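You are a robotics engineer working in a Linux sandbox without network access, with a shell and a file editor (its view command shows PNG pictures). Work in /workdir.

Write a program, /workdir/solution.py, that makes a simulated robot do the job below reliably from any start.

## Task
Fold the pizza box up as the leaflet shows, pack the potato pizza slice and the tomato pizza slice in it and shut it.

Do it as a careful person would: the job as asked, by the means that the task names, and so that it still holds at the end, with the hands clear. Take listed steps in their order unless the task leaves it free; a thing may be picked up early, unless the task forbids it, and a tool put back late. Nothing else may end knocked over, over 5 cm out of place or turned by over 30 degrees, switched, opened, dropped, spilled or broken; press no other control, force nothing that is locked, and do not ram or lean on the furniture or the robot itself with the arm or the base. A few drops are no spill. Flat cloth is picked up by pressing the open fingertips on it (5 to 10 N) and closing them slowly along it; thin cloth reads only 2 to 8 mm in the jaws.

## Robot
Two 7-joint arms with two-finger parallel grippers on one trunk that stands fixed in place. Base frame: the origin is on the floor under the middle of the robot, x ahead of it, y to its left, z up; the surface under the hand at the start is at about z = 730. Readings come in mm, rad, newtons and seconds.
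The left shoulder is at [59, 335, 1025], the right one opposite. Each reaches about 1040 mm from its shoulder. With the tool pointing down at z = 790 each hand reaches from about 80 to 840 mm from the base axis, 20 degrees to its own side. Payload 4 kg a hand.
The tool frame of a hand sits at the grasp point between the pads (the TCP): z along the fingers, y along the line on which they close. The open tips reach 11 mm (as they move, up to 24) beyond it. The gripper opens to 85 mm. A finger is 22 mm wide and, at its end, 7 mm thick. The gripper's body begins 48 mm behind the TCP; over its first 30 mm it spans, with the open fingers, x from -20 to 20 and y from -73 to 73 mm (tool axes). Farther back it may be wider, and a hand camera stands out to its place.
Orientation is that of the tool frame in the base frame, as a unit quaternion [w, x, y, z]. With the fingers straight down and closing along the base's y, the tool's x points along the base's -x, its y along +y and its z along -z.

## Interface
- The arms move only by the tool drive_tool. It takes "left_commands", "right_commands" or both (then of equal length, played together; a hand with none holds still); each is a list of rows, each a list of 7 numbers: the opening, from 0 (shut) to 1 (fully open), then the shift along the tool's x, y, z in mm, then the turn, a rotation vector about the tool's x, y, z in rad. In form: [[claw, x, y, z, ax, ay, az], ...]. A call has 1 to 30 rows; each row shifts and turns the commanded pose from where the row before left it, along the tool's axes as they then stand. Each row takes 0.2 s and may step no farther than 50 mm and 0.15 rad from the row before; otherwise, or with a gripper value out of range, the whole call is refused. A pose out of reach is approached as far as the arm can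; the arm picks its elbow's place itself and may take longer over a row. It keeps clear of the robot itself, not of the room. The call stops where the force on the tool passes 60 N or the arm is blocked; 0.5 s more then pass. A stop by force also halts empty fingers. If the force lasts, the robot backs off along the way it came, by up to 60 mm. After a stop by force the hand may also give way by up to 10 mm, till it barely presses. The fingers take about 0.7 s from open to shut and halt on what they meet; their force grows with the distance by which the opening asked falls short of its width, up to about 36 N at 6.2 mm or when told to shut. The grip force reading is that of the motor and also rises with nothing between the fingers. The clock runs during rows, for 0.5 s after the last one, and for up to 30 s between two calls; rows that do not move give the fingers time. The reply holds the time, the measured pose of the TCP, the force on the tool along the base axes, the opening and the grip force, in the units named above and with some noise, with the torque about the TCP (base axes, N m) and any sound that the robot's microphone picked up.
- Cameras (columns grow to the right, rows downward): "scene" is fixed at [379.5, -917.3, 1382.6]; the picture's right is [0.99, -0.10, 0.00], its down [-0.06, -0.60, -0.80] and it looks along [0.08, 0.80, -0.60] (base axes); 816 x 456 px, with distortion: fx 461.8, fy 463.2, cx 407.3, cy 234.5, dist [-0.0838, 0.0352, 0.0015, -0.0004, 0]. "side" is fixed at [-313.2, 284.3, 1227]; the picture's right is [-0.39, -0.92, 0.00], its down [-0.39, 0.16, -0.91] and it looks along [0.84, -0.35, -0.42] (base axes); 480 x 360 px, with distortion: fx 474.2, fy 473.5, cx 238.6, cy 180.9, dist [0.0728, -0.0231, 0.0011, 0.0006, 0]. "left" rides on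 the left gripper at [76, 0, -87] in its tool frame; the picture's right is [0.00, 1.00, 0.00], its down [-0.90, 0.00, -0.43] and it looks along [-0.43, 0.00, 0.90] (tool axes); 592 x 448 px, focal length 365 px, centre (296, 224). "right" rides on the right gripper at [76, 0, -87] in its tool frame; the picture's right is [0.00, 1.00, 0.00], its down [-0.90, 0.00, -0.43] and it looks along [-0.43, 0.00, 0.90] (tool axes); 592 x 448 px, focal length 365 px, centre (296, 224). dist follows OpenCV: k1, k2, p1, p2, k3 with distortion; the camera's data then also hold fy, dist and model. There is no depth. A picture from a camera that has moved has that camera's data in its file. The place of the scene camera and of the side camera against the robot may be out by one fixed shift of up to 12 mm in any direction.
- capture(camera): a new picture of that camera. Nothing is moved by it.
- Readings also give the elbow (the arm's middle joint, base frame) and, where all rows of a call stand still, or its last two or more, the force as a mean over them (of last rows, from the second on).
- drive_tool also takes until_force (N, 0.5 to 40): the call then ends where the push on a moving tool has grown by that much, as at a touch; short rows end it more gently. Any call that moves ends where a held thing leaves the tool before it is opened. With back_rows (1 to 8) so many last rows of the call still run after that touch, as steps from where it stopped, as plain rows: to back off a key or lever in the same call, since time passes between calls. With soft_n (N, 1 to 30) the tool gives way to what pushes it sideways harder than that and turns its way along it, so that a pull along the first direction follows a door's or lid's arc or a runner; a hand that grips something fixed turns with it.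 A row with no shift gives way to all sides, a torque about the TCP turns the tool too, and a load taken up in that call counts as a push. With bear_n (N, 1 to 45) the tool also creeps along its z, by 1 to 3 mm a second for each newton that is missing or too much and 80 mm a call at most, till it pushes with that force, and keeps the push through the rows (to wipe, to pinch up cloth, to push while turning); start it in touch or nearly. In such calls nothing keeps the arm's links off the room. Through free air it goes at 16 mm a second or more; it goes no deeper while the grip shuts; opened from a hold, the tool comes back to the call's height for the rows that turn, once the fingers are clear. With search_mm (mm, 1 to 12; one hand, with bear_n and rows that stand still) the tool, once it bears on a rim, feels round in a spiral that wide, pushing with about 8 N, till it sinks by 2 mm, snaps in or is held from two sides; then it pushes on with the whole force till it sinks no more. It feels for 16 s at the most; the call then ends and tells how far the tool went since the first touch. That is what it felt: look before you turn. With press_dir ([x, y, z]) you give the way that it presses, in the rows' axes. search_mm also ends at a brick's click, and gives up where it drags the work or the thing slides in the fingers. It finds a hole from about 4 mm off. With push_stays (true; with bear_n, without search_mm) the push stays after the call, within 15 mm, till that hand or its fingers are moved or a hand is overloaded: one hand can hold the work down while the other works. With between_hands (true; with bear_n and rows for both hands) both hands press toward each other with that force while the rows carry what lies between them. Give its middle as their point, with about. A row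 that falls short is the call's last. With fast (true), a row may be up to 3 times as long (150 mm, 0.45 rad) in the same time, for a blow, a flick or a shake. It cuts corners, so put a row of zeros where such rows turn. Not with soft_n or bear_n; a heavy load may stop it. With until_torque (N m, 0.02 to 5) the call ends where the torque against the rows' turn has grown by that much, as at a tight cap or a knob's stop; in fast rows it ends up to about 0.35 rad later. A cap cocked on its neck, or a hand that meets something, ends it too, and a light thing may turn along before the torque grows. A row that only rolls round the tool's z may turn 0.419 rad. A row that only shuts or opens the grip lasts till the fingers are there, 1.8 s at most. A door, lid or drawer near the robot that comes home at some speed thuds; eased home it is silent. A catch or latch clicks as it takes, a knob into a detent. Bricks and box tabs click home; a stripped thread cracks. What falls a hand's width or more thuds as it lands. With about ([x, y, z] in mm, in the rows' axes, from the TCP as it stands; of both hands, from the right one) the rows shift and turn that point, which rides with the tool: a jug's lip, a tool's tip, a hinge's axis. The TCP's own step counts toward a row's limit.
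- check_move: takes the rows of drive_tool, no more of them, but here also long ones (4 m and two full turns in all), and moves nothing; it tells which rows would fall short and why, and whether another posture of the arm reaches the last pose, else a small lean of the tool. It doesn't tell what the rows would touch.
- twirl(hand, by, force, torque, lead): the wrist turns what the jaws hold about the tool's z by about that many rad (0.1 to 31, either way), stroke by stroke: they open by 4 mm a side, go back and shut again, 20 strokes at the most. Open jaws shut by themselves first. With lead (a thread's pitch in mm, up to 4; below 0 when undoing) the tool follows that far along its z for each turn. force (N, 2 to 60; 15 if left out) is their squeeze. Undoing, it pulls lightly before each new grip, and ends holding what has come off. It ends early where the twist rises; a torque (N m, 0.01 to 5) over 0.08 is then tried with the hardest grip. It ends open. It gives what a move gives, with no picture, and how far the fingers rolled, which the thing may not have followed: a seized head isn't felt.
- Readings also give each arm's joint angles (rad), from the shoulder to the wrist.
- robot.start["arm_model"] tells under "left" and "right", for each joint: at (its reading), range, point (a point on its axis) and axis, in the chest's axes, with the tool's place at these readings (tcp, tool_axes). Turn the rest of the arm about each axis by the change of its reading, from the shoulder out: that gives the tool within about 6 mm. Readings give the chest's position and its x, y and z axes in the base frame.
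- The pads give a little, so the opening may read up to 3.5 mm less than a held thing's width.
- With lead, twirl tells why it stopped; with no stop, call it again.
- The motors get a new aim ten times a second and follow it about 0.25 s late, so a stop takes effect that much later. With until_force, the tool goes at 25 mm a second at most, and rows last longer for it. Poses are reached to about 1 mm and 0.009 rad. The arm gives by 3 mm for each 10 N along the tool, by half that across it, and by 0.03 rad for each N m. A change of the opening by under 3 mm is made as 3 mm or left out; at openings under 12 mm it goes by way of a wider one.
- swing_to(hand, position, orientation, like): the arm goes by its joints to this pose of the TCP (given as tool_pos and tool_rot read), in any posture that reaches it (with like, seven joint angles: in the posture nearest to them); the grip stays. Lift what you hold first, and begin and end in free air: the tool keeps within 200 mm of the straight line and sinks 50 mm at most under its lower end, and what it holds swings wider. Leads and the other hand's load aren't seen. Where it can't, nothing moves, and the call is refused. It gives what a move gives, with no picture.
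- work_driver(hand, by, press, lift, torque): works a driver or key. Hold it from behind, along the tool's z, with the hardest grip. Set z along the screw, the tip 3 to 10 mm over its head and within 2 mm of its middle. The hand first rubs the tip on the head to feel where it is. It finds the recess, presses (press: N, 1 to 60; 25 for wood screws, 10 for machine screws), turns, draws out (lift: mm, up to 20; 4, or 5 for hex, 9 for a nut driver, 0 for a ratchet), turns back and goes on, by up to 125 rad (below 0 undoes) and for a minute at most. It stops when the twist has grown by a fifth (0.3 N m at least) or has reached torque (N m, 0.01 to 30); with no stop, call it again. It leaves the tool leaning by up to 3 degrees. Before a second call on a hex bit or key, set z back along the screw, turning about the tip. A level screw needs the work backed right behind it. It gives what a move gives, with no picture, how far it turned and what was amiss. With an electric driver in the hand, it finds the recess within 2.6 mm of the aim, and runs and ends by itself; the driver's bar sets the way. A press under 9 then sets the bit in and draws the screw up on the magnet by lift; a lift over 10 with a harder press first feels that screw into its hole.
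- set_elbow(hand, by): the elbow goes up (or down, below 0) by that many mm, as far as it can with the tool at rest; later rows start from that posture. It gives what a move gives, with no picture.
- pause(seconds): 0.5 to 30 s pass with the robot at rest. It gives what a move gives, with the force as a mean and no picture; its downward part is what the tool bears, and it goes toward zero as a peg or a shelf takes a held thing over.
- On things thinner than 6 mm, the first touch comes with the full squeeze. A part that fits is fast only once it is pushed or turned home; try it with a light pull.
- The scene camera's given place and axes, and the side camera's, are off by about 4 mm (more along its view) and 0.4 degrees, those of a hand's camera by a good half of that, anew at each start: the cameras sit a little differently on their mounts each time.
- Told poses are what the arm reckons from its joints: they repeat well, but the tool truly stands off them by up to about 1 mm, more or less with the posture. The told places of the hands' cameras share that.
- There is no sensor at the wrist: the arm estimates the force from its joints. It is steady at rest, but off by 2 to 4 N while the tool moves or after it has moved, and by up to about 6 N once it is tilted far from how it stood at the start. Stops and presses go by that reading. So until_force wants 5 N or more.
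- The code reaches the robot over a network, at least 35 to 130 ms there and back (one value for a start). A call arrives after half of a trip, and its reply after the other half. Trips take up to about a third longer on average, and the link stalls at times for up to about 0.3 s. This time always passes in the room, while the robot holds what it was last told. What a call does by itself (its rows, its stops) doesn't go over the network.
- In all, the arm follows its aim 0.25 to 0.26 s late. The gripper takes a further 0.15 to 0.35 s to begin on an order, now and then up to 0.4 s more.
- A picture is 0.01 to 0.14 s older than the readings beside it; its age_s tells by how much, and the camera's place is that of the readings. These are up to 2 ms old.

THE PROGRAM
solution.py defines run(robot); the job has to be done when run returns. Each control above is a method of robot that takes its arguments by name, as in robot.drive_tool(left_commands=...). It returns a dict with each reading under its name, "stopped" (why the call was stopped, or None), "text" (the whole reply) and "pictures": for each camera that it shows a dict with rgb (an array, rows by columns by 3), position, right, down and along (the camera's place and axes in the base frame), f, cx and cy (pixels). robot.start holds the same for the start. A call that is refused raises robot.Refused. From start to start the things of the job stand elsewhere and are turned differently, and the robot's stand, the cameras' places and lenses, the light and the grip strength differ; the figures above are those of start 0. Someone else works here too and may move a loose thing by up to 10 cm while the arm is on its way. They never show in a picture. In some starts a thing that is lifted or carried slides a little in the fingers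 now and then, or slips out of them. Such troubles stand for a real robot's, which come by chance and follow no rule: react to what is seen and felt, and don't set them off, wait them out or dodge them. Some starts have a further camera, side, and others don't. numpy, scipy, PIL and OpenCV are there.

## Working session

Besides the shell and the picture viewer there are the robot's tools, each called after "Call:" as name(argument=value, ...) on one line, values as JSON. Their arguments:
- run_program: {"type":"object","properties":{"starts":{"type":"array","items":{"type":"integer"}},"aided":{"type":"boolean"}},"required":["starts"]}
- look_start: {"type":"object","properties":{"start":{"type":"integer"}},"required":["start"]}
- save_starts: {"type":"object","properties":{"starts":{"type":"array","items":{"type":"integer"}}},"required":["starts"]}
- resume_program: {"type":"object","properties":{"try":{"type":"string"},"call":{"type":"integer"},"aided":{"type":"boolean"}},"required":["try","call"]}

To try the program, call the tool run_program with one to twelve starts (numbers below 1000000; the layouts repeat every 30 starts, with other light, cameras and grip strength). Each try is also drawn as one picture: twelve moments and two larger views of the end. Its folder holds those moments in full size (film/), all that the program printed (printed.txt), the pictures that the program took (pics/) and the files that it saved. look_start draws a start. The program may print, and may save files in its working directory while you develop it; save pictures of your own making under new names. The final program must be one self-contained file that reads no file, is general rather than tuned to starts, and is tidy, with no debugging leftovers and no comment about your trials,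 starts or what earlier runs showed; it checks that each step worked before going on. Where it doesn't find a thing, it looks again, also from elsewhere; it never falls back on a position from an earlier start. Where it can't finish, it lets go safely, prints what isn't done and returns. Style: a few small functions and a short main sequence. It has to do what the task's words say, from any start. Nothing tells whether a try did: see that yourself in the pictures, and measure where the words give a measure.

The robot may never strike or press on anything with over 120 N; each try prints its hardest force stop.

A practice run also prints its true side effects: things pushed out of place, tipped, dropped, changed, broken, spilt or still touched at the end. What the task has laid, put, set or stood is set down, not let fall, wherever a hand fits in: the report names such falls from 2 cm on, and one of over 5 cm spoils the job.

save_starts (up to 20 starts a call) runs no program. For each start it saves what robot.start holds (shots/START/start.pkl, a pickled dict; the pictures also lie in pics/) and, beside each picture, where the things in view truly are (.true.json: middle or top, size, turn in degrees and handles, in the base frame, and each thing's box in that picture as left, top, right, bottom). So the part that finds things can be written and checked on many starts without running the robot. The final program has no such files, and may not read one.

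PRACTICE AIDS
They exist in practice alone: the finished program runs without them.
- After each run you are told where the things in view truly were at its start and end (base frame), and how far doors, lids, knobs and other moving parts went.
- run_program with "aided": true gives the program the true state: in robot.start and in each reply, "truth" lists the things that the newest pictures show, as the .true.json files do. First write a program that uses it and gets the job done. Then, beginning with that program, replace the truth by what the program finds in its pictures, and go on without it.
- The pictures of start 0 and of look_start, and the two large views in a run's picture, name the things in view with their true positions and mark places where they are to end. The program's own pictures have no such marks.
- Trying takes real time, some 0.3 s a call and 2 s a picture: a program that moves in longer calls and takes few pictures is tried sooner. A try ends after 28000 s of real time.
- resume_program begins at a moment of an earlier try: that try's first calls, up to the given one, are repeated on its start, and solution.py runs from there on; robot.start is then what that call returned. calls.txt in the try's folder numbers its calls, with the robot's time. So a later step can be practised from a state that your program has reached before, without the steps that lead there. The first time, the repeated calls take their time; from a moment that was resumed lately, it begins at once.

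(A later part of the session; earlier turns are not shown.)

```bash
cd /workdir && cat src/c_motion.py src/c2_look.py
```

```text
# ---------------------------------------------------------------- motion

GIVE = 0.5  # mm that an arm yields for each newton


def rows_between(start, end, step):
    """The rows of a straight move between two waypoints (TCP, tool axes, opening)."""
    (position, axes, _), (target, target_axes, width) = start, end
    spin = Rotation.from_matrix(axes.T @ target_axes).as_rotvec()
    count = int(max(np.linalg.norm(target - position) / step, np.linalg.norm(spin) / 0.14)) + 1
    shift, spin = (target - position) / count @ axes, spin / count
    return [[float(value) for value in
             (width / 85, *Rotation.from_rotvec(-i * spin).apply(shift), *spin)]
            for i in range(count)]


class Hands:
    """Both arms, with the waypoints that they were last sent to and their cameras' mounts."""

    def __init__(self, robot):
        self.robot, self.reading = robot, dict(robot.start)
        self.mount = {hand: np.zeros(8) for hand in END}
        self.aim = {hand: (*self.pose(hand), min(85.0, self.width(hand))) for hand in END}
        self.pressing, self.heard = set(), ""

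    def pose(self, hand):
        w, x, y, z = self.reading[hand + "_tool_rot"]
        return (vec(*self.reading[hand + "_tool_pos"]) + vec(*self.mount[hand][6:], 0),
                Rotation.from_quat([x, y, z, w]).as_matrix())

    def width(self, hand):
        return self.reading[hand + "_grip_width"]

    def grip(self, hand):
        return self.reading[hand + "_gripper_force"]

    def force(self, hand):
        return vec(*self.reading[hand + "_contact_force"])

    def lag(self, hand):
        """How far the hand is held back from where it was sent."""
        return self.pose(hand)[0] - self.aim[hand][0]

    def check_arrived(self, hand, what):
        if np.linalg.norm(self.lag(hand)) > 16:
            raise Blocked(what)

    def note(self, reply):
        self.reading.update(reply)
        self.heard += "".join(re.findall("heard.*", reply["text"]))

    def sync(self, hand, loaded=False):
        """Take the hand's aim from its measured pose."""
        position, axes = self.pose(hand)
        if loaded and np.linalg.norm(self.force(hand)) > 7:
            position = position - GIVE * self.force(hand)
        self.aim[hand] = (position, axes, self.aim[hand][2])

    def play(self, rows):
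        """Play both hands' rows together; the number of the row at which they ended early, or 0."""
        self.pressing -= set(rows)
        count = max(map(len, rows.values()))
        rows = {hand: own + [own[-1][:1] + [0.0] * 6] * (count - len(own))
                for hand, own in rows.items()}
        for first in range(0, count, 30):
            self.note(self.robot.drive_tool(
                **{hand + "_commands": own[first:first + 30] for hand, own in rows.items()}))
            if self.reading["stopped"] or "out of reach" in self.reading["text"]:
                row = re.search(r"row (\d+)", self.reading["text"])
                return first + (int(row.group(1)) if row else 1)
        return 0

    def move(self, paths, step=40.0, carrying=False):
        """Lead the hands through their waypoints; one that is out of reach is left out."""
        for _ in range(8):
            rows, ends = {hand: [] for hand in paths}, {hand: [] for hand in paths}
            for hand, path in paths.items():
                for waypoint in path:
                    rows[hand] += rows_between(self.aim[hand], waypoint, step)
                    ends[hand].append(len(rows[hand]))
                    self.aim[hand] = waypoint
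            row = self.play(rows)
            if not row:
                return
            held = {hand: [self.aim[hand]] for hand in END if hand not in self.pressing}
            for hand in held:
                self.sync(hand, loaded=True)
            reason, text = self.reading["stopped"], self.reading["text"]
            if reason and (carrying or "left the tool" not in reason):
                raise Blocked(reason)
            for hand, path in paths.items():
                held[hand] = [point for point, end in zip(path, ends[hand]) if end >= row] or path[-1:]
                if hand + " hand out of reach" in text:
                    held[hand] = held[hand][1:] or [self.aim[hand]]
            paths = held
        raise Blocked("the hands do not get through")

    def travel(self, paths, step=40.0):
        """A move that ends in free air."""
        self.move(paths, step)
        for hand in paths:
            self.sync(hand)

    def press(self, hand, force, shift=(0, 0, 0)):
        """Bear down with the shut fingers, and go on doing so until this hand is moved."""
        axes = self.aim[hand][1]
        rows = [[0.0] * 7] * 4 + [[0.0, *(vec(*shift) @ axes).tolist(), 0.0, 0.0, 0.0]] + [[0.0] * 7] * 2
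        self.note(self.robot.drive_tool(**{hand + "_commands": rows}, bear_n=force, push_stays=True,
                                        press_dir=(-Z @ axes).tolist()))
        self.sync(hand, loaded=True)
        if "limit" in (self.reading["stopped"] or ""):
            raise Blocked(self.reading["stopped"])
        self.pressing.add(hand)

    def wait(self, seconds):
        self.note(self.robot.pause(seconds=seconds))

    def look(self, hand):
        picture = self.robot.capture(camera=hand)["pictures"][hand]
        return View(picture, self.mount[hand], self.width(hand))


# ---------------------------------------------------------------- looking and making room

POSTURE = {L: [-0.1, 0.3, -0.6, 1.45, 0.2, 1.45, 2.6], R: [-0.55, 0.4, -1.1, 1.5, 0.35, 1.45, 2.6]}
SHOULDER = {L: vec(59, 335, 1025), R: vec(59, -335, 1025)}


def sweeps(hands):
    """Sets of views of the whole table from high up, each set from other places."""
    table = Box(470, -90, 180)
    for spread in (260, 200, 310):
        views = []
        hands.travel({hand: [(vec(*position[:2], max(position[2], 1060)), axes, 0)]
                      for hand, (position, axes, _) in hands.aim.items()})
        for hand in END:
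            position = table.at((0, END[hand] * spread, 326), upright(0))[0]
            with suppress(hands.robot.Refused):
                hands.note(hands.robot.swing_to(hand=hand, position=position.tolist(),
                                                orientation=[0, 0, 1, 0], like=POSTURE[hand]))
            hands.sync(hand)
        for azimuth in (0, 90, 180, 270):
            hands.travel({hand: [table.at((0, END[hand] * spread, 326), upright(-END[hand] * azimuth))]
                          for hand in END})
            views += [hands.look(hand) for hand in END]
        yield views


def fit_mounts(hands, box, views):
    """Fit the box's place together with how the cameras sit on their mounts."""
    box = fit_box(box, views, {"x": 10, "y": 10, "yaw": 5}, calibrate=True)
    for hand in END:
        hands.sync(hand)
    return box


def survey(hands):
    """Search the table for the flat blank; the box and the views that show it."""
    for views in sweeps(hands):
        box = find_box(Box(0, 0, 0), views, range(0, 360, 4))
        if misfit(box, views) < 0.15:
            return fit_mounts(hands, box, views), views
    raise Trouble("the box is nowhere to be seen")


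def go_to_view(hands, box):
    """Take both hands up over the box's two ends, their wrists unwound."""
    lid_up = box["back"] + box["lid"] > 15
    paths = {}
    for hand, tip in (L, (0, -110, 200)), (R, (0, 200, 370) if lid_up else (0, 130, 200)):
        position, axes, width = hands.aim[hand]
        wound = wrap(END[hand] * (box["yaw"] - azimuth_of(axes)) - 135) + 135
        paths[hand] = [(position + up * Z, axes, width) for up in (15, 25, 60) if position[2] < TABLE + 60]
        paths[hand] += [box.at(tip, upright(-END[hand] * angle))
                        for angle in (90, 180, 270) if angle == 270 or wound < angle - 30]
    hands.travel(paths)


def inspect(hands, box, guesses=({},)):
    """Look at the box and fit its place and folds; search the table if it is not there."""
    wide_views = sweeps(hands)
    for limit in 0.06, 0.1, 0.15, 0.2:
        go_to_view(hands, box.changed(guesses[0]))
        views = [hands.look(hand) for hand in END]
        seen = best_fit(box, views, guesses)
        if misfit(seen, views) < limit:
            return seen
        views = next(wide_views, views)
        seen = min((best_fit(find_box(box.changed(guess), views), views, [guess]) for guess in guesses),
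                   key=partial(misfit, views=views))
        if misfit(seen, views) < 0.3:
            box = box.moved(*seen.place())
    raise Trouble("the box does not look as it should")


def calibrate(hands, box):
    """Fit the cameras' mounts to views of the flat blank from three sides."""
    views = []
    for quarter in (2, 1, 0):
        hands.travel({hand: [box.at((0, y, 190), upright(90 * END[hand] * (1 + part)))
                             for part in ((1, 2) if quarter == 2 else (quarter,))]
                      for hand, y in ((L, -140), (R, 170))})
        views += [hands.look(hand) for hand in END]
    return fit_mounts(hands, box, views)


# For each stage: the wrists' outermost places, and the room (x, y, radius) that the hands need.
TRAY_STAGE = ([(L, (50, -25, 340)), (L, (-80, -120, 340)), (L, (0, -110, 530)),
               (R, (70, 183, 345)), (R, (80, 120, 340)), (R, (-213, -30, 336))],
              [(0, -215, 55), (147, -25, 22), (-147, 25, 30), (-125, 126, 30), (-125, -126, 30)])
LID_STAGE = ([(L, (-37, -58, 330)), (L, (0, -110, 530)), (R, (237, 390, 390)),
              (R, (-265, 425, 420)), (R, (0, 590, 300))],
             [(0, -100, 40), (0, 370, 25), (-124, 250, 40)])


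def placed_points(places, points):
    """Box points for many places (x, y, yaw) of the box at once, as base-frame (x, y)."""
    cosine, sine = cs(places[:, 2:])
    x, y = np.array(points, float).T[:2]
    return np.dstack([places[:, :1] + cosine * x - sine * y, places[:, 1:2] + sine * x + cosine * y])


def plan_place(box, free, stage):
    """The best place for this stage that the box can be slid to in a straight line."""
    wrists, rooms = stage
    passable = free.copy()
    passable[:np.argmax(free.sum(axis=1) > 120) + 2] = 1  # the box may overhang the near edge
    rim = edge_points(box.moved(0, 0, 0))[0][::3]

    def clearance(places, points, cells=free):
        room = cv2.distanceTransform(cells, cv2.DIST_L2, 5) * CELL
        return sample(room, map_cells(placed_points(places, points)))

    now = box.place()
    places = np.vstack([now, np.mgrid[360:521:10, -340:-19:10, 150:211:5].reshape(3, -1).T])
    places[:, 2] = now[2] + wrap(places[:, 2] - now[2])
    cost = np.maximum(0, 18 - clearance(places, rim).min(axis=1)) ** 2 * 4
    cost += np.sum(np.maximum(0, np.array(rooms)[:, 2] - clearance(places, rooms)) ** 2, axis=1) * 4
    for hand, wrist in wrists:
        flat = np.linalg.norm(placed_points(places, [wrist])[:, 0] - SHOULDER[hand][:2], axis=1)
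        reach = np.hypot(flat, TABLE + wrist[2] - SHOULDER[hand][2])
        cost += np.maximum(0, np.maximum(280 - reach, reach - 690)) ** 2
    cost += 1.5 * wrap(places[:, 2] - 176) ** 2
    cost[1:] += 150 + 0.5 * np.linalg.norm((places[1:] - now) * (1, 1, 4), axis=1)
    least = min(clearance(places[:1], rim, passable).min(), 10) - 2
    return next(place for place in places[np.argsort(cost)]
                if clearance(np.linspace(now, place, 12), rim, passable).min() >= least)


def slide(hands, box, place):
    """Press on floor and lid and slide the box over the table."""
    def fingers(box, up):
        return {L: box.at((0, -35, up + 3), leant(L, 20)), R: box.at((-45, 215, up), leant(R))}

    def paths(stages):
        return {hand: [fingers(*stage)[hand] for stage in stages] for hand in END}

    target = box.moved(*place)
    hands.travel(paths([(box, 110), (box, 7)]))
    hands.move(paths([(box, -2.5)]), 4)
    count = int(np.linalg.norm((place - box.place()) * (1, 1, 4)) / 10) + 2
    hands.move(paths([(box.moved(*on), -2.5) for on in np.linspace(box.place(), place, count)]), 15)
    hands.move({hand: [(position - hands.lag(hand) * (1, 1, 0), axes, width)]
                for hand, (position, axes, width) in hands.aim.items()}, 5)
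    hands.travel(paths([(target, 2), (target, 8), (target, 90)]))
    return target


def make_room(hands, box, free, stage):
    """Slide the box to where this stage is best done; it lags behind the fingers, so repeat."""
    place = plan_place(box, free, stage)
    for leeway in 7, 7, 12, 18, 24:
        goal = vec(*place[:2], box["yaw"] + wrap(place[2] - box["yaw"]))
        if np.all(np.abs(goal - box.place()) < leeway * vec(1, 1, 0.5)):
            break
        try:
            box = slide(hands, box, goal)
        except Blocked:
            back_off(hands)
        box = inspect(hands, box)
    return box
```

```bash
cd /workdir && cat src/d_steps.py
```

```text
# ---------------------------------------------------------------- folding

def anchor(hands, box, hand, y, lean=30, force=26, brace=(0, 0, 0)):
    """Hold the floor down with one hand's shut fingers, leant away from the other hand.

    brace is a shift that sets the arm against the push that is to come.
    """
    def at(up):
        return box.at((0, y, up), leant(hand, lean))

    hands.travel({hand: [at(90), at(13)]})
    hands.move({hand: [at(2)]}, 5)
    hands.press(hand, force, box.frame()[1] @ brace)


def edge_finger(box, hinge, outward, azimuth):
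    """Waypoints for the side of the shut fingers, by its distance out from a hinge and its height."""
    axes = upright(azimuth)
    return lambda out, up: box.at(vec(*hinge, 0) + out * outward + up * Z, axes, 0, -11 * outward @ axes)


def pry(hands, hand, finger, length, force, angles):
    """Press the fingers on a flat panel's edge with this force and lift the edge by friction."""
    outward = finger(1, 0)[0] - finger(0, 0)[0]
    idle = hands.force(hand)
    preload = 0.6 * force
    hands.move({hand: [finger(length + 8, -1.5)] * 3 + [finger(length - preload, -1.5)]}, 4.5)
    hands.move({hand: [finger(length - preload, 2.5)]}, 2.5)
    preload += np.clip(GIVE * (force - (hands.force(hand) - idle) @ outward), -2, 0.25 * force)
    hands.move({hand: [finger(*((length - preload * min(1, 1.5 - angle / 60)) * cs(angle) + (0, 1)))
                       for angle in angles]}, 12)


def lift_wall(hands, hand, finger, length):
    """Give a short flat panel a first bend, so that its edge stays off the table."""
    hands.travel({hand: [finger(length + 10, 80), finger(length + 10, 4)]})
    pry(hands, hand, finger, length, {L: 22, R: 17}[hand], (3, 3, *range(6, 43, 3), 47, 52, 57))
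    hands.travel({hand: [finger(length - 4, 28), finger(length + 14, 22)]}, 15)


def push_over(hands, hand, finger, length, top):
    """Push a bent panel over with a finger; it springs back to a good half of top."""
    def arc(angles, radius, drop):
        return [finger(*(radius * cs(angle) - (0, drop))) for angle in angles]

    hands.travel({hand: [finger(length + 14, 22)]})
    hands.move({hand: [finger(length + 12, 1), finger(length + 1, 1)]
                + arc((16, 24, 32, 42, 55), length - 5, 5)
                + arc((70, 85, 100, 115, 130, 142) + (top,) * 4, length - 10, 2)}, 15)
    hands.travel({hand: arc((130, 100, 75), length - 6, 0)
                  + [finger(30, 45), finger(30, 100)]}, 25)


def raise_side(hands, box, sx):
    """Pry a side up in line with the anchoring hand, then push it over beside that hand."""
    hand = L if sx > 0 else R
    azimuths = (180,) if hand == L else (180, 270, 0)
    in_line, beside = (edge_finger(box, (sx * 86.5, y * END[hand]), sx * X, azimuths[-1])
                       for y in (-25, 25))
    force, brace = (40, 7) if hand == L else (31, 3.5)
    anchor(hands, box, OTHER[hand], -25 * END[hand], 35, force, brace * sx * X)
    hands.travel({hand: [box.at((sx * 140, 25 * END[hand], 150), upright(azimuth))
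                         for azimuth in azimuths]})
    if box["side", sx] < 9:
        lift_wall(hands, hand, in_line, 50)
    push_over(hands, hand, beside, 50, 148)


def fold_ears(hands, box, hand):
    """Sweep ears round with a finger, then squeeze each against its side to set the crease."""
    sy = END[hand]
    anchor(hands, box, OTHER[hand], -30 * sy)
    for sx in (sx for sx in (1, -1) if box["ear", sx, sy] < 55):
        def at(out, along, width=0, up=23):
            return box.at((sx * (86.5 + out), sy * (88.3 + along), up),
                          upright(90 * sy, 10 * sy, -sx * max(out, 0) / 4), width)

        hands.travel({hand: [at(40, 38, 0, 85), at(40, 38)]})
        hands.move({hand: [at(10, 40), at(-8, 38), at(-22, 30), at(-20, 24, 25), at(-10, 18, 50),
                           at(-7, 12, 60), at(-7, -28, 60), at(-7, -28, 60)]
                    + [at(-7, -28, 16)] * 10}, 12)
        hands.travel({hand: [at(-7, -28, 60)] * 4 + [at(-7, -5, 60, 35), at(-7, 10, 60, 80)]}, 20)


def crease_inner_wall(hands, box):
    """Bend the inner wall up, which gives the fingers a hold on the front wall."""
    def on_top(up, along=0):
        return box.at((0, -146 + along, up), leant(R, 42), 0, (11, 0, 0))

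    finger = edge_finger(box, (0, -148), -Y, 270)
    hands.travel({L: [finger(90, 170)]})
    if box["inner"] < 9:
        hands.travel({R: [on_top(110, 40), on_top(70), on_top(8)]})
        hands.move({R: [on_top(-1)]}, 4.5)
        hands.press(R, 36, box.frame()[1] @ (0, -4, 0))
        lift_wall(hands, L, finger, 47.8)
        hands.travel({R: [on_top(20, 10), on_top(90, 40)]})
    anchor(hands, box, R, 35)
    push_over(hands, L, finger, 47.8, 153)


def front_finger(box, point, width, lean):
    """The left hand's outer fingertip at a point given outward and up from the front crease."""
    return box.at((0, -91.5 - point[0], point[1]), upright(0, -lean), width, (0, width / 2, 0))


def behind_front(angle, radius=43):
    return vec(0, CARD / 2) + radius * cs(angle) + CARD / 2 * cs(angle - 90)


def raise_front_wall(hands, box):
    """Wedge a finger under the front wall and bring the wall upright between the open jaws."""
    def at(point, width, lean):
        return front_finger(box, point, width, lean)

    hands.travel({L: [box.at((0, -170, 170), upright(azimuth)) for azimuth in (180, 90)]
                  + [at((95, 110), 60, 10), at((95, 35), 60, 35)]})
    anchor(hands, box, R, 35)
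    if box["front"] < 15:
        hands.travel({L: [at((80, 20), 60, 40), at((66, 6), 60, 40)]}, 25)
        hands.move({L: [at(54 * cs(6), 60, 40)]}, 5)
        hands.move({L: [at(54 * cs(angle), 61, 40) for angle in (12, 18, 25, 32, 40, 50, 60, 68)]
                    + [at(56 * cs(angle), 65, 40) for angle in (50, 35)]}, 15)
    hands.move({L: [at((68, 25), 70, 40), at((56, 12), 70, 40)]
                + [at(behind_front(angle), width, lean) for angle, width, lean in (
                    (20, 70, 42), (32, 70, 46), (45, 68, 50), (55, 66, 52), (68, 65, 53),
                    (82, 65, 53), (84, 42, 53), (84, 42, 53), (84, 42, 53), (84, 42, 53))]}, 15)


def roll_inner_wall(hands, box):
    """Roll the inner wall down over the ears, while the right hand holds the sides upright."""
    def jaws(front, outer_radius, inner, inner_radius):
        outer = behind_front(front + 4, outer_radius)
        gap = outer - (behind_front(inner, inner_radius) + 56.5 * cs(front))
        return front_finger(box, outer, np.hypot(*gap), np.degrees(np.arctan2(-gap[1], gap[0])))

    def on_ears(width, up):
        return box.at((0, 90, up), leant(R), width)

    hands.move({L: [jaws(80, 43, 160, 37)] + [jaws(80, 43, 176, 37)] * 3}, 15)
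    hands.move({R: [box.at((0, 36, 12), leant(R, 30))]}, 4)
    hands.travel({R: [box.at((0, 45, 70), leant(R, 20))] + [on_ears(85, 80)] * 3 + [on_ears(85, 68)]})
    hands.move({R: [on_ears(*stage) for stage in (
        (85, 60), (82, 56), (76, 52), (70, 48), (66, 44), (66, 38), (66, 32))]})
    hands.move({L: [jaws(80, 43, angle, 37) for angle in (180, 180, 192, 192)]
                + [jaws(82, 40, 202, 36)] * 2 + [jaws(82, 37, 214, 35)] * 2
                + [front_finger(box, point, width, 0) for point, width in (
                    ((5, 32), 26), ((4, 28), 20), ((2, 24), 12), ((2, 24), 12))]}, 15)
    hands.check_arrived(L, "the inner wall is caught")


def seat_tabs(hands, box):
    """Squeeze the double wall together and press on its top until the tabs click home."""
    def astride(inward, up, width, lean=15):
        return box.at((0, -91.5 + inward, up), upright(0, 0, lean), width)

    def on_top(up, along=-87):
        return box.at((-50, along, up), upright(90, 10, -30))

    hands.heard = ""
    hands.move({L: [astride(6, 30, 20, 0)] * 3 + [astride(8, 22, 20, 5), astride(8, 14, 20)]}, 5)
    hands.move({L: [astride(4, 14, 0)] * 7 + [astride(4, 14, 18)] * 4 + [astride(4, 9, 18)] * 2
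                + [astride(3.5, 9, 0)] * 7})
    hands.travel({R: [box.at((0, 90, 80), leant(R), 66), on_top(90, 20), on_top(85), on_top(68)]}, 25)
    for up, width in ((54, 0), (46, 0), (39, 0), (39, 8), *((37, 0), (37, 8)) * 3,
                      (52, 0), (52, 9), (44, 9), (36, 9), *((36, 0), (36, 7)) * 2):
        if "click" not in hands.heard:
            hands.move({L: [astride(3.5, 9, width)] * 6, R: [on_top(up)]}, 2)
    hands.move({L: [astride(3.5, 9, 70)] * 6})
    hands.travel({R: [on_top(90), box.at((-20, 60, 150), leant(R, 10))]}, 20)
    hands.travel({L: [astride(3.5, 100, 70, 5)]})


def on_lid(back, lid, along, off=0.0):
    """A point along the lid from its crease and off its inner face, as (y, z) of the box."""
    return (vec(91.5, CARD / 2) + 50.5 * cs(back) + along * cs(back + lid)
            + off * cs(back + lid + 90))


def raise_back_wall(hands, box):
    """Pry the lid up, take it by its flap and swing the back wall up against the ears."""
    def under(point, width):
        return box.at((0, 142 + point[0], point[1]), upright(180, 50), width, (0, width / 2, 0))

    def swung(angle, width=0, radius=238):
        return box.at((0, *(vec(91.5, CARD / 2) + radius * cs(angle))),
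                      upright(180, np.clip(84 - angle, -16, 45)), width, (0, width / 2, 0))

    finger = edge_finger(box, (0, 142), Y, 90)
    hands.travel({R: [finger(225, 200)]})
    anchor(hands, box, L, 25, 33)
    if box["back"] + box["lid"] < 7:
        hands.travel({R: [finger(225, 4)]})
        pry(hands, R, finger, 215, 7.5, (0.5, 1, 2, 4, *range(7, 46, 3)))
        hands.travel({R: [finger(*(213 * cs(35))), finger(*(222 * cs(25))), finger(240, 90)]}, 25)
    hands.travel({R: [box.at((0, 380, 130), upright(135, 25), 85), under((250, 60), 85),
                      under((225, 10), 85)]}, 25)
    hands.move({R: [under((195, 10), 85)] + [under(193 * cs(angle), 85) for angle in (10, 18, 26, 32)]
                + [under(193 * cs(32), width) for width in (70, 56, 42, 28, 14) + (0,) * 6]}, 25)
    if hands.width(R) > 1:
        hands.move({R: [swung(angle) for angle in (30, *range(40, 101, 10), 106) + (110,) * 12]}, 20)
        hands.move({R: [swung(100), swung(98, 40), swung(95, 80)]
                    + [swung(angle, 80) for angle in (95, 85, 75, 65, 55)]}, 30)
    hands.travel({R: [swung(55, 80, 310)]}, 30)


def fold_wing(hands, box, sx):
    """Pinch a wing from the lid's free end, twist it far over and let the crease settle."""
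    along, normal = (vec(0, *cs(box["back"] + box["lid"] + angle)) for angle in (0, 90))
    crease = vec(sx * 82, *on_lid(box["back"], box["lid"], 134))
    start = box["wing", sx]

    def at(angle, width, away=0):
        radial = cs(angle) @ [sx * X, normal]
        wrist = cs(22) @ [along, radial]
        return box.at(crease + 31 * radial + away * wrist, pointing(-wrist, radial), width)

    hands.travel({R: [box.at((0, 250, 330), upright(azimuth), 70) for azimuth in (180, 270)]
                  + [at(75, 70, 90), at(max(start, 30), 70, 48), at(start, 70, 38)]})
    anchor(hands, box, L, 40, 33, 24)
    hands.move({R: [at(start, 70)] + [at(start, 0)] * 7}, 25)
    hands.move({R: [at(angle, 0) for angle in np.linspace(start, 148, 21)]})
    hands.wait(10)
    hands.move({R: [at(angle, 0) for angle in np.linspace(148, 88, 9)] + [at(88, 30)] * 4})
    hands.travel({R: [at(88, 30, 110)]})


def fold_flap(hands, box):
    """Pinch the flap and twist it over, the lid giving way so that the wrist stays in reach."""
    def at(angle, width, radius=14, give=0.0):
        back, lid = box["back"] - 18 * give, box["lid"] - 6 * give
        point = on_lid(back, lid, 173) + radius * cs(back + lid + angle)
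        return box.at((0, *point), upright(180, 90 - back - lid - angle), width)

    start = box["flap"]
    hands.travel({R: [box.at((0, 260, 330), upright(135), 70), at(start, 70, 80)]})
    anchor(hands, box, L, 0, 33, 18)
    hands.move({R: [at(start, 70)] + [at(start, 0)] * 7}, 25)
    hands.move({R: [at(start + (110 - start) * part, 0, give=part) for part in np.linspace(0, 1, 13)]
                + [at(110, 0, give=1)] * 10})
    hands.move({R: [at(angle, 0, give=0.3) for angle in (95, 80, 60)] + [at(60, 40, give=0.3)] * 4})
    hands.travel({R: [at(60, 40, 100, 0.3)]})


def pusher(box, point, lean, width=0):
    """The right hand's front fingertip at a point (y, z) of the box."""
    return box.at((0, *point), upright(180, lean), width, (0, -max(width / 2, 6.5), 0))


def straddle(box, lid):
    """The right hand with one finger on the lid and the other behind the back wall."""
    point = on_lid(90, lid, 60, -CARD / 2)
    gap = vec(93.5, 29) - point
    return pusher(box, point, np.degrees(np.arctan2(-gap[1], gap[0])), np.hypot(*gap))


def rake(box, *point):
    """The inner edge of the left hand's parted fingertips at a point (y, z) of the box."""
    return box.at((0, *point), leant(L, 25), 40, (-11, 0, 0))


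def lower_lid(hands, box):
    """Push the lid forward with the right hand while the left keeps the box from sliding."""
    push = partial(pusher, box)
    start = box["back"], box["lid"], 160
    hands.travel({L: [rake(box, -105, 110), rake(box, -105, 42)],
                  R: [box.at((0, 310, 300), upright(135)), push((320, 190), 25),
                      push(on_lid(*start, -30), 35)]})
    hands.move({L: [rake(box, -93.5, 42)], R: [push(on_lid(*start, -8), 35)]}, 15)
    stages = (45, 20, 160), (60, 24, 150), (75, 28, 130), (85, 35, 100), (88, 48, 75), (90, 60, 60)
    hands.move({R: [push(on_lid(*stage, -CARD / 2), 35) for stage in stages]}, 10)
    hands.check_arrived(R, "the lid is caught")
    point = on_lid(*stages[-1], -CARD / 2)
    hands.move({R: [push(point, 25, width) for width in (0, 20, 40, 60, 80)]
                + [push(point, 35, 80), push(point, 44, 80), straddle(box, 60)]})
    hands.move({R: [straddle(box, 66)]}, 5)


def tuck_flap(hands, box):
    """The left hand steers the flap in behind the front wall as the right brings the lid down."""
    def lid_angle():
        (position, axes), width = hands.pose(R), hands.width(R)
        origin, frame = box.frame()
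        _, y, z = (position + axes @ (0, -width / 2, tip_reach(width)) - origin) @ frame
        return np.degrees(np.arctan2(91.5 - y, z - 53.1))

    def on_flap(lid, flap):
        heading = 90 + lid + flap
        return rake(box, *(on_lid(90, lid, 173) + 24 * cs(heading) + CARD / 2 * cs(heading - 90)))

    hands.travel({L: [rake(box, -128, 45), rake(box, -128, 145)]})
    hands.move({L: [on_flap(lid_angle(), flap) for flap in np.linspace(box["flap"] - 15, 108, 6)]}, 8)
    for aim in range(69, 97, 3):
        if lid_angle() < 82:
            hands.move({L: [on_flap(min(lid_angle() + 3, 79), 108)], R: [straddle(box, aim)]}, 15)
    hands.travel({L: [rake(box, -125, 64), rake(box, -125, 115)]}, 15)


def shut_lid(hands, box):
    """Bring the lid down with its flap inside, unless it is so already, and press it home."""
    if box["lid"] < 68:
        lower_lid(hands, box)
        tuck_flap(hands, box)
    hands.travel({L: [rake(box, -55, 125), rake(box, -55, 80)]})
    hands.move({L: [rake(box, -55, 55)]}, 3)
    if box["lid"] < 68:
        hands.travel({R: [pusher(box, (32, 75), 25, 80), pusher(box, (50, 150), 25, 80)]}, 15)
    hands.travel({L: [rake(box, -55, 66), rake(box, -55, 130)]}, 12)
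```

```bash
cd /workdir && cat src/e_slices.py src/f_main.py
```

```text
# ---------------------------------------------------------------- seeing the slices

SLICE = vec(130, 52)
TOPPING = vec(116, 48)
ON_TABLE, ON_BOARD = 22.0, 34.0  # heights of a slice's topping
FINE = 2.0
PATCH = 80.0
SURE = 0.42  # the least score that counts as a match of a slice's pattern


def grid(middle, top, radius, heading=0.0):
    """A square grid of base-frame points at this height over the table."""
    steps = np.arange(-radius, radius + 1, FINE)
    offsets = np.dstack(np.meshgrid(steps, steps, [0.0], indexing="ij"))
    return vec(*middle, TABLE + top) + offsets @ turn(Z, heading).T


def oblong(size):
    return (np.abs(grid((0, 0), 0, PATCH)[..., :2]) <= size / 2).all(axis=2)


def sauce(view, points, least=2.0):
    return sample((view.red > least).astype(np.float32), view.project(points))


def potato(view, points):
    """One for pale yellow, minus one for the darker board round it."""
    dim = view.green < 0.65 * cv2.dilate(view.green, np.ones((25, 25)))
    pale = (view.red > 0.3) & (view.red < 1.3) & (view.blue < 0) & ~dim
    board = (view.red > 1.3) | (dim & (view.red > 0.3))
    return sample(pale - board.astype(np.float32), view.project(points))


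def detail(view, points):
    """The fine pattern of light and dark, whatever the lighting."""
    scale = view.focal / max(view.camera()[0][2] - points[0, 0, 2], 50)
    shade = sample(cv2.GaussianBlur(np.log(view.green + 10), (0, 0), scale), view.project(points))
    return np.tanh((shade - cv2.GaussianBlur(shade, (0, 0), 2.5)) / 0.06)


def from_above(views, feature, points):
    clear = [sample(view.clear.astype(np.float32), view.project(points)) for view in views]
    return (sum(part * feature(view, points) for part, view in zip(clear, views))
            / np.maximum(sum(clear), 1))


def match(views, stencils, middle, radius, tops=(ON_BOARD,)):
    """The best score near middle of a stencil for each feature, and its (x, y, top, heading)."""
    best = (-np.inf, None)
    for top in tops:
        points = grid(middle, top, radius)
        images = [from_above(views, feature, points) for feature in stencils]
        for heading in range(0, 360, 3):
            spin = cv2.getRotationMatrix2D((PATCH / FINE,) * 2, heading, 1)
            score = sum(cv2.filter2D(image, -1, cv2.warpAffine(stencil, spin, stencil.shape),
                                     borderType=cv2.BORDER_CONSTANT)
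                        for image, stencil in zip(images, stencils.values()))
            cell = np.unravel_index(score.argmax(), score.shape)
            if score[cell] > best[0]:
                best = (score[cell], vec(*points[cell][:2], top, heading))
    return best


def pattern_at(view, place):
    """The stencil for the detail of the slice that a view shows at this place."""
    pattern = from_above([view], detail, grid(place[:2], place[2], PATCH, place[3]))
    pattern = (pattern - pattern[oblong(SLICE).any(axis=1)].mean(axis=0)) * oblong(SLICE - 2)
    return pattern / (np.sum(pattern ** 2) + 1)


class Slice:
    """A slice, found on the board by its colour and known by its pattern from then on.

    redness tells how much a reddish top speaks for or against this slice.
    """

    def __init__(self, views, colour, redness, middle, radius):
        inside, band = oblong(TOPPING), oblong(TOPPING + 20) & ~oblong(TOPPING)
        outline = {colour: inside / inside.sum() - band / band.sum()}
        middle = match(views, outline, middle, radius)[1][:2]
        (self.score, self.place), view = max(
            ((match([view], outline, middle, 90), view) for view in views), key=lambda found: found[0][0])
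        self.stencils = {detail: pattern_at(view, self.place),
                         partial(sauce, least=1.5): redness * inside / inside.sum()}
        self.in_hand, self.slid = None, 0.0

    def find(self, views, radius, tops=np.arange(ON_TABLE, 80, 12)):
        score, place = match(views, self.stencils, self.place[:2], radius, tops)
        if score > SURE:
            self.place = place
        return score > SURE

    def corners(self, box):
        """The corners of its top in the box frame."""
        origin, frame = box.frame()
        outline = np.array([(*(SLICE / 2 * (a, b)), 0) for a in (1, -1) for b in (1, -1)])
        return (outline @ turn(Z, self.place[3]).T + self.place[:3] + TABLE * Z - origin) @ frame


def find_slices(hands, views):
    """The potato slice and the tomato slice, which lie side by side on their board."""
    for views in chain([views], sweeps(hands)):
        red = Slice(views, sauce, 0.3, (500, 0), 600)
        yellow = Slice(views, potato, -1.5, red.place[:2], 160)
        if red.score > 0.3 and yellow.score > 0.8:
            return yellow, red
    raise Trouble("the slices are nowhere to be seen")


# ---------------------------------------------------------------- packing

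ROOMY = 68.0  # an opening that clears a slice
SNUG = 46.0  # an opening that holds a slice and leaves no dent
BITE = 15.0  # how far the fingertips reach down a slice's sides
CARRY = 74.0


def over(point, azimuth, up, width):
    """The left hand's fingertips over a point, the wrist leant a little to the camera's side."""
    return Box(*point[:2], azimuth).at((0, 0, up), upright(0, 0, 10), width)


def facing(heading):
    """The azimuth along a slice that keeps the left wrist well inside its range."""
    return 300 + (heading - 300) % 180


def held_place(hands):
    """The place (x, y, top, heading) of a slice that the left hand holds as it took it."""
    position, axes = hands.pose(L)
    return vec(*(position + tip_reach(SNUG) * axes[:, 2] + (BITE - TABLE) * Z), azimuth_of(axes))


def holding(hands, piece):
    """Whether the slice is seen or felt between the fingers; notes how far it has slid down."""
    held = held_place(hands)
    score, place = match([hands.look(L)], piece.in_hand, held[:2], 90, held[2] - np.arange(0, 13, 2))
    if score > SURE:
        piece.slid = held[2] - place[2]
    return score > SURE or hands.grip(L) > 1.3


def locate(hands, piece):
    """Look for a slice from above where it was last known to be, else all over the table."""
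    def from_near(up):
        hands.travel({L: [over(piece.place, facing(piece.place[3]), up, ROOMY)]})
        return piece.find([hands.look(L)], 240)

    if not (from_near(190) or from_near(140)
            or any(piece.find(views, 600, (ON_TABLE, ON_BOARD)) and (from_near(230) or from_near(160))
                   for views in sweeps(hands))):
        raise Trouble("a slice is nowhere to be seen")


def pick(hands, piece):
    """Close in on a slice, see that it is still there, and lift it; whether it is held."""
    expected, azimuth = piece.place, facing(piece.place[3])
    hands.travel({L: [over(expected, azimuth, up, ROOMY) for up in (130, expected[2] + 26)]})
    if not piece.find([hands.look(L)], 110) or np.linalg.norm((piece.place - expected)[:2]) > 20:
        return False
    piece.place[3] = azimuth + wrap(piece.place[3] - azimuth, 180)
    top, at = piece.place[2], partial(over, piece.place, piece.place[3])
    hands.move({L: [at(top + 12, ROOMY), at(top - BITE, ROOMY)]}, 12)
    for width in SNUG + 7, SNUG + 3.5, SNUG:
        hands.move({L: [at(top - BITE, width)] * 5})
    piece.in_hand, piece.slid = {detail: pattern_at(hands.look(L), held_place(hands))}, 0.0
    hands.travel({L: [at(up, SNUG) for up in (top, max(CARRY, top + 10))]}, 15)
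    return holding(hands, piece)


def set_down(hands, piece):
    """Lower the held slice to its place, let go of it and lift the hand."""
    top, at = piece.place[2], partial(over, piece.place, piece.place[3])
    hands.travel({L: [at(max(CARRY, top + 10), SNUG)]}, 25)
    for up in [top + 8] + [top - BITE + 1] * 4:
        with suppress(Blocked):
            hands.move({L: [at(up + piece.slid, SNUG)]}, 8, carrying=True)
            if up < top:
                break
        if not holding(hands, piece):
            break
    position, axes, _ = hands.aim[L]
    hands.travel({L: [(position, axes, 57)] * 3 + [at(CARRY, 57), at(130, 57)]}, 20)


def watch(hands, box):
    """The box as the right hand's camera shows it now, or None."""
    views = [hands.look(R)]
    for guess in (lambda: box, lambda: find_box(box, views)):
        seen = best_fit(guess(), views, [{}])
        if misfit(seen, views) < 0.07:
            return box if np.linalg.norm((seen.place() - box.place()) * (1, 1, 2)) < 8 else seen
    return None


def carry(hands, box, piece, side):
    """Bring the held slice to its half of the box, following the box if it has been moved."""
    for _ in range(3):
        slot, azimuth = placed_points(box.place()[None], [(35 * side, 3)])[0, 0], box["yaw"] + 270
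        hands.travel({L: [over(slot, azimuth, CARRY, SNUG)]}, 25)
        seen = watch(hands, box)
        if seen is box:
            piece.place = vec(*slot, CARD + ON_TABLE, azimuth)
            return
        box = seen or box


def lies_in(box, piece, side):
    """Whether a slice lies flat in its half of the box, clear of where the lid's edges go."""
    corners = piece.corners(box) * (side, 1, 1)
    return np.all(corners > (-4, -78, 0)) and np.all(corners < (78, 88, 32))


def pack(hands, box, piece, side):
    for _ in range(6):
        locate(hands, piece)
        if lies_in(box, piece, side):
            return box
        try:
            if pick(hands, piece):
                carry(hands, box, piece, side)
        except Blocked:
            back_off(hands)
        if piece.in_hand and holding(hands, piece):
            set_down(hands, piece)
        piece.in_hand = None
        box = inspect(hands, box)
    raise Trouble("a slice does not stay in the box")


# ---------------------------------------------------------------- the job

def back_off(hands):
    """Loosen any pinch and lift both hands straight up."""
    for hand in END:
        position, axes, width = hands.aim[hand]
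        if 1 < hands.width(hand) < 30:
            width = hands.width(hand) + 20
        above = vec(*position[:2], max(position[2] + 60, TABLE + 190))
        try:
            hands.travel({hand: [(position, axes, width)] * 3 + [(above, axes, width)]}, 20)
        except Blocked:
            pass


def ensure(hands, box, what, action, done, guesses):
    """Repeat a step until a look at the box shows that it has worked."""
    for _ in range(4):
        if done(box):
            break
        try:
            action(hands, box)
        except Blocked:
            back_off(hands)
        box = inspect(hands, box, guesses)
    if not done(box):
        raise Trouble(what)
    return box


def angles(name, *values):
    return [{name: value} for value in values]


def fold_tray(hands, box):
    for sx in (1, -1):
        box = ensure(hands, box, "a side is not up", partial(raise_side, sx=sx),
                     lambda box: box["side", sx] > 60, angles(("side", sx), 73, 50, 30, 15, 0))
    for hand in (R, L):
        near, far = (("ear", sx, END[hand]) for sx in (1, -1))
        box = ensure(hands, box, "an ear is not folded in", partial(fold_ears, hand=hand),
                     lambda box: min(box[near], box[far]) >= 55,
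                     [{near: a, far: b} for a in (86, 40, 0) for b in (86, 40, 0)])
    box = ensure(hands, box, "the inner wall is not creased", crease_inner_wall,
                 lambda box: box["inner"] > 60, angles("inner", 76, 50, 30, 14, 0))
    locked = {"front": 90, "top": 85, "inner": 95, ("side", 1): 89, ("side", -1): 89}
    return ensure(hands, box, "the front wall is not locked", fold_front,
                  lambda box: box["front"] > 80,
                  [locked] + [{"front": a, "top": b} for a in (8, 30, 52) for b in (0, 30)])


def fold_front(hands, box):
    raise_front_wall(hands, box)
    roll_inner_wall(hands, box)
    seat_tabs(hands, box)


def fold_lid(hands, box):
    box = ensure(hands, box, "the back wall is not raised", raise_back_wall,
                 lambda box: box["back"] > 25,
                 [{"back": a, "lid": b, "flap": 0} for a, b in ((38, 16), (22, 16), (5, 12), (0, 0))])
    for sx in (-1, 1):
        box = ensure(hands, box, "a wing of the lid is not folded", partial(fold_wing, sx=sx),
                     lambda box: box["wing", sx] > 83,
                     [{("wing", sx): a, "flap": b} for a in (87, 70, 35, 0) for b in (-20, -5)])
    return ensure(hands, box, "the lid's flap is not folded", fold_flap,
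                  lambda box: box["flap"] > 42,
                  [{"flap": a, "back": b, "lid": 15} for a in (59, 30, -5) for b in (27, 38)])


def shut(hands, box):
    closed = {"back": 90, "lid": 91, "flap": 92, ("wing", 1): 89, ("wing", -1): 89}
    return ensure(hands, box, "the lid does not stay shut", shut_lid,
                  lambda box: box["back"] + box["lid"] > 171,
                  [closed, {"back": 86, "lid": 78, "flap": -6}]
                  + [{"back": a, "lid": b} for a, b in ((88, 75), (60, 50), (45, 35), (32, 16))])


def run(robot):
    hands = Hands(robot)
    todo = ["fold the tray", "fold the lid", "pack the potato slice", "pack the tomato slice",
            "shut the box"]
    try:
        box, views = survey(hands)
        free = table_map(views)[0] | footprint(box, 10)
        slices = find_slices(hands, views)
        box = fold_tray(hands, calibrate(hands, make_room(hands, box, free, TRAY_STAGE)))
        todo.pop(0)
        box = fold_lid(hands, make_room(hands, box, free, LID_STAGE))
        todo.pop(0)
        for piece, side in zip(slices, (1, -1)):
            box = pack(hands, box, piece, side)
            todo.pop(0)
        shut(hands, box)
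    except (Trouble, robot.Refused) as trouble:
        back_off(hands)
        print(f"Stopped: {trouble}. Not done: {', '.join(todo)}.")
```

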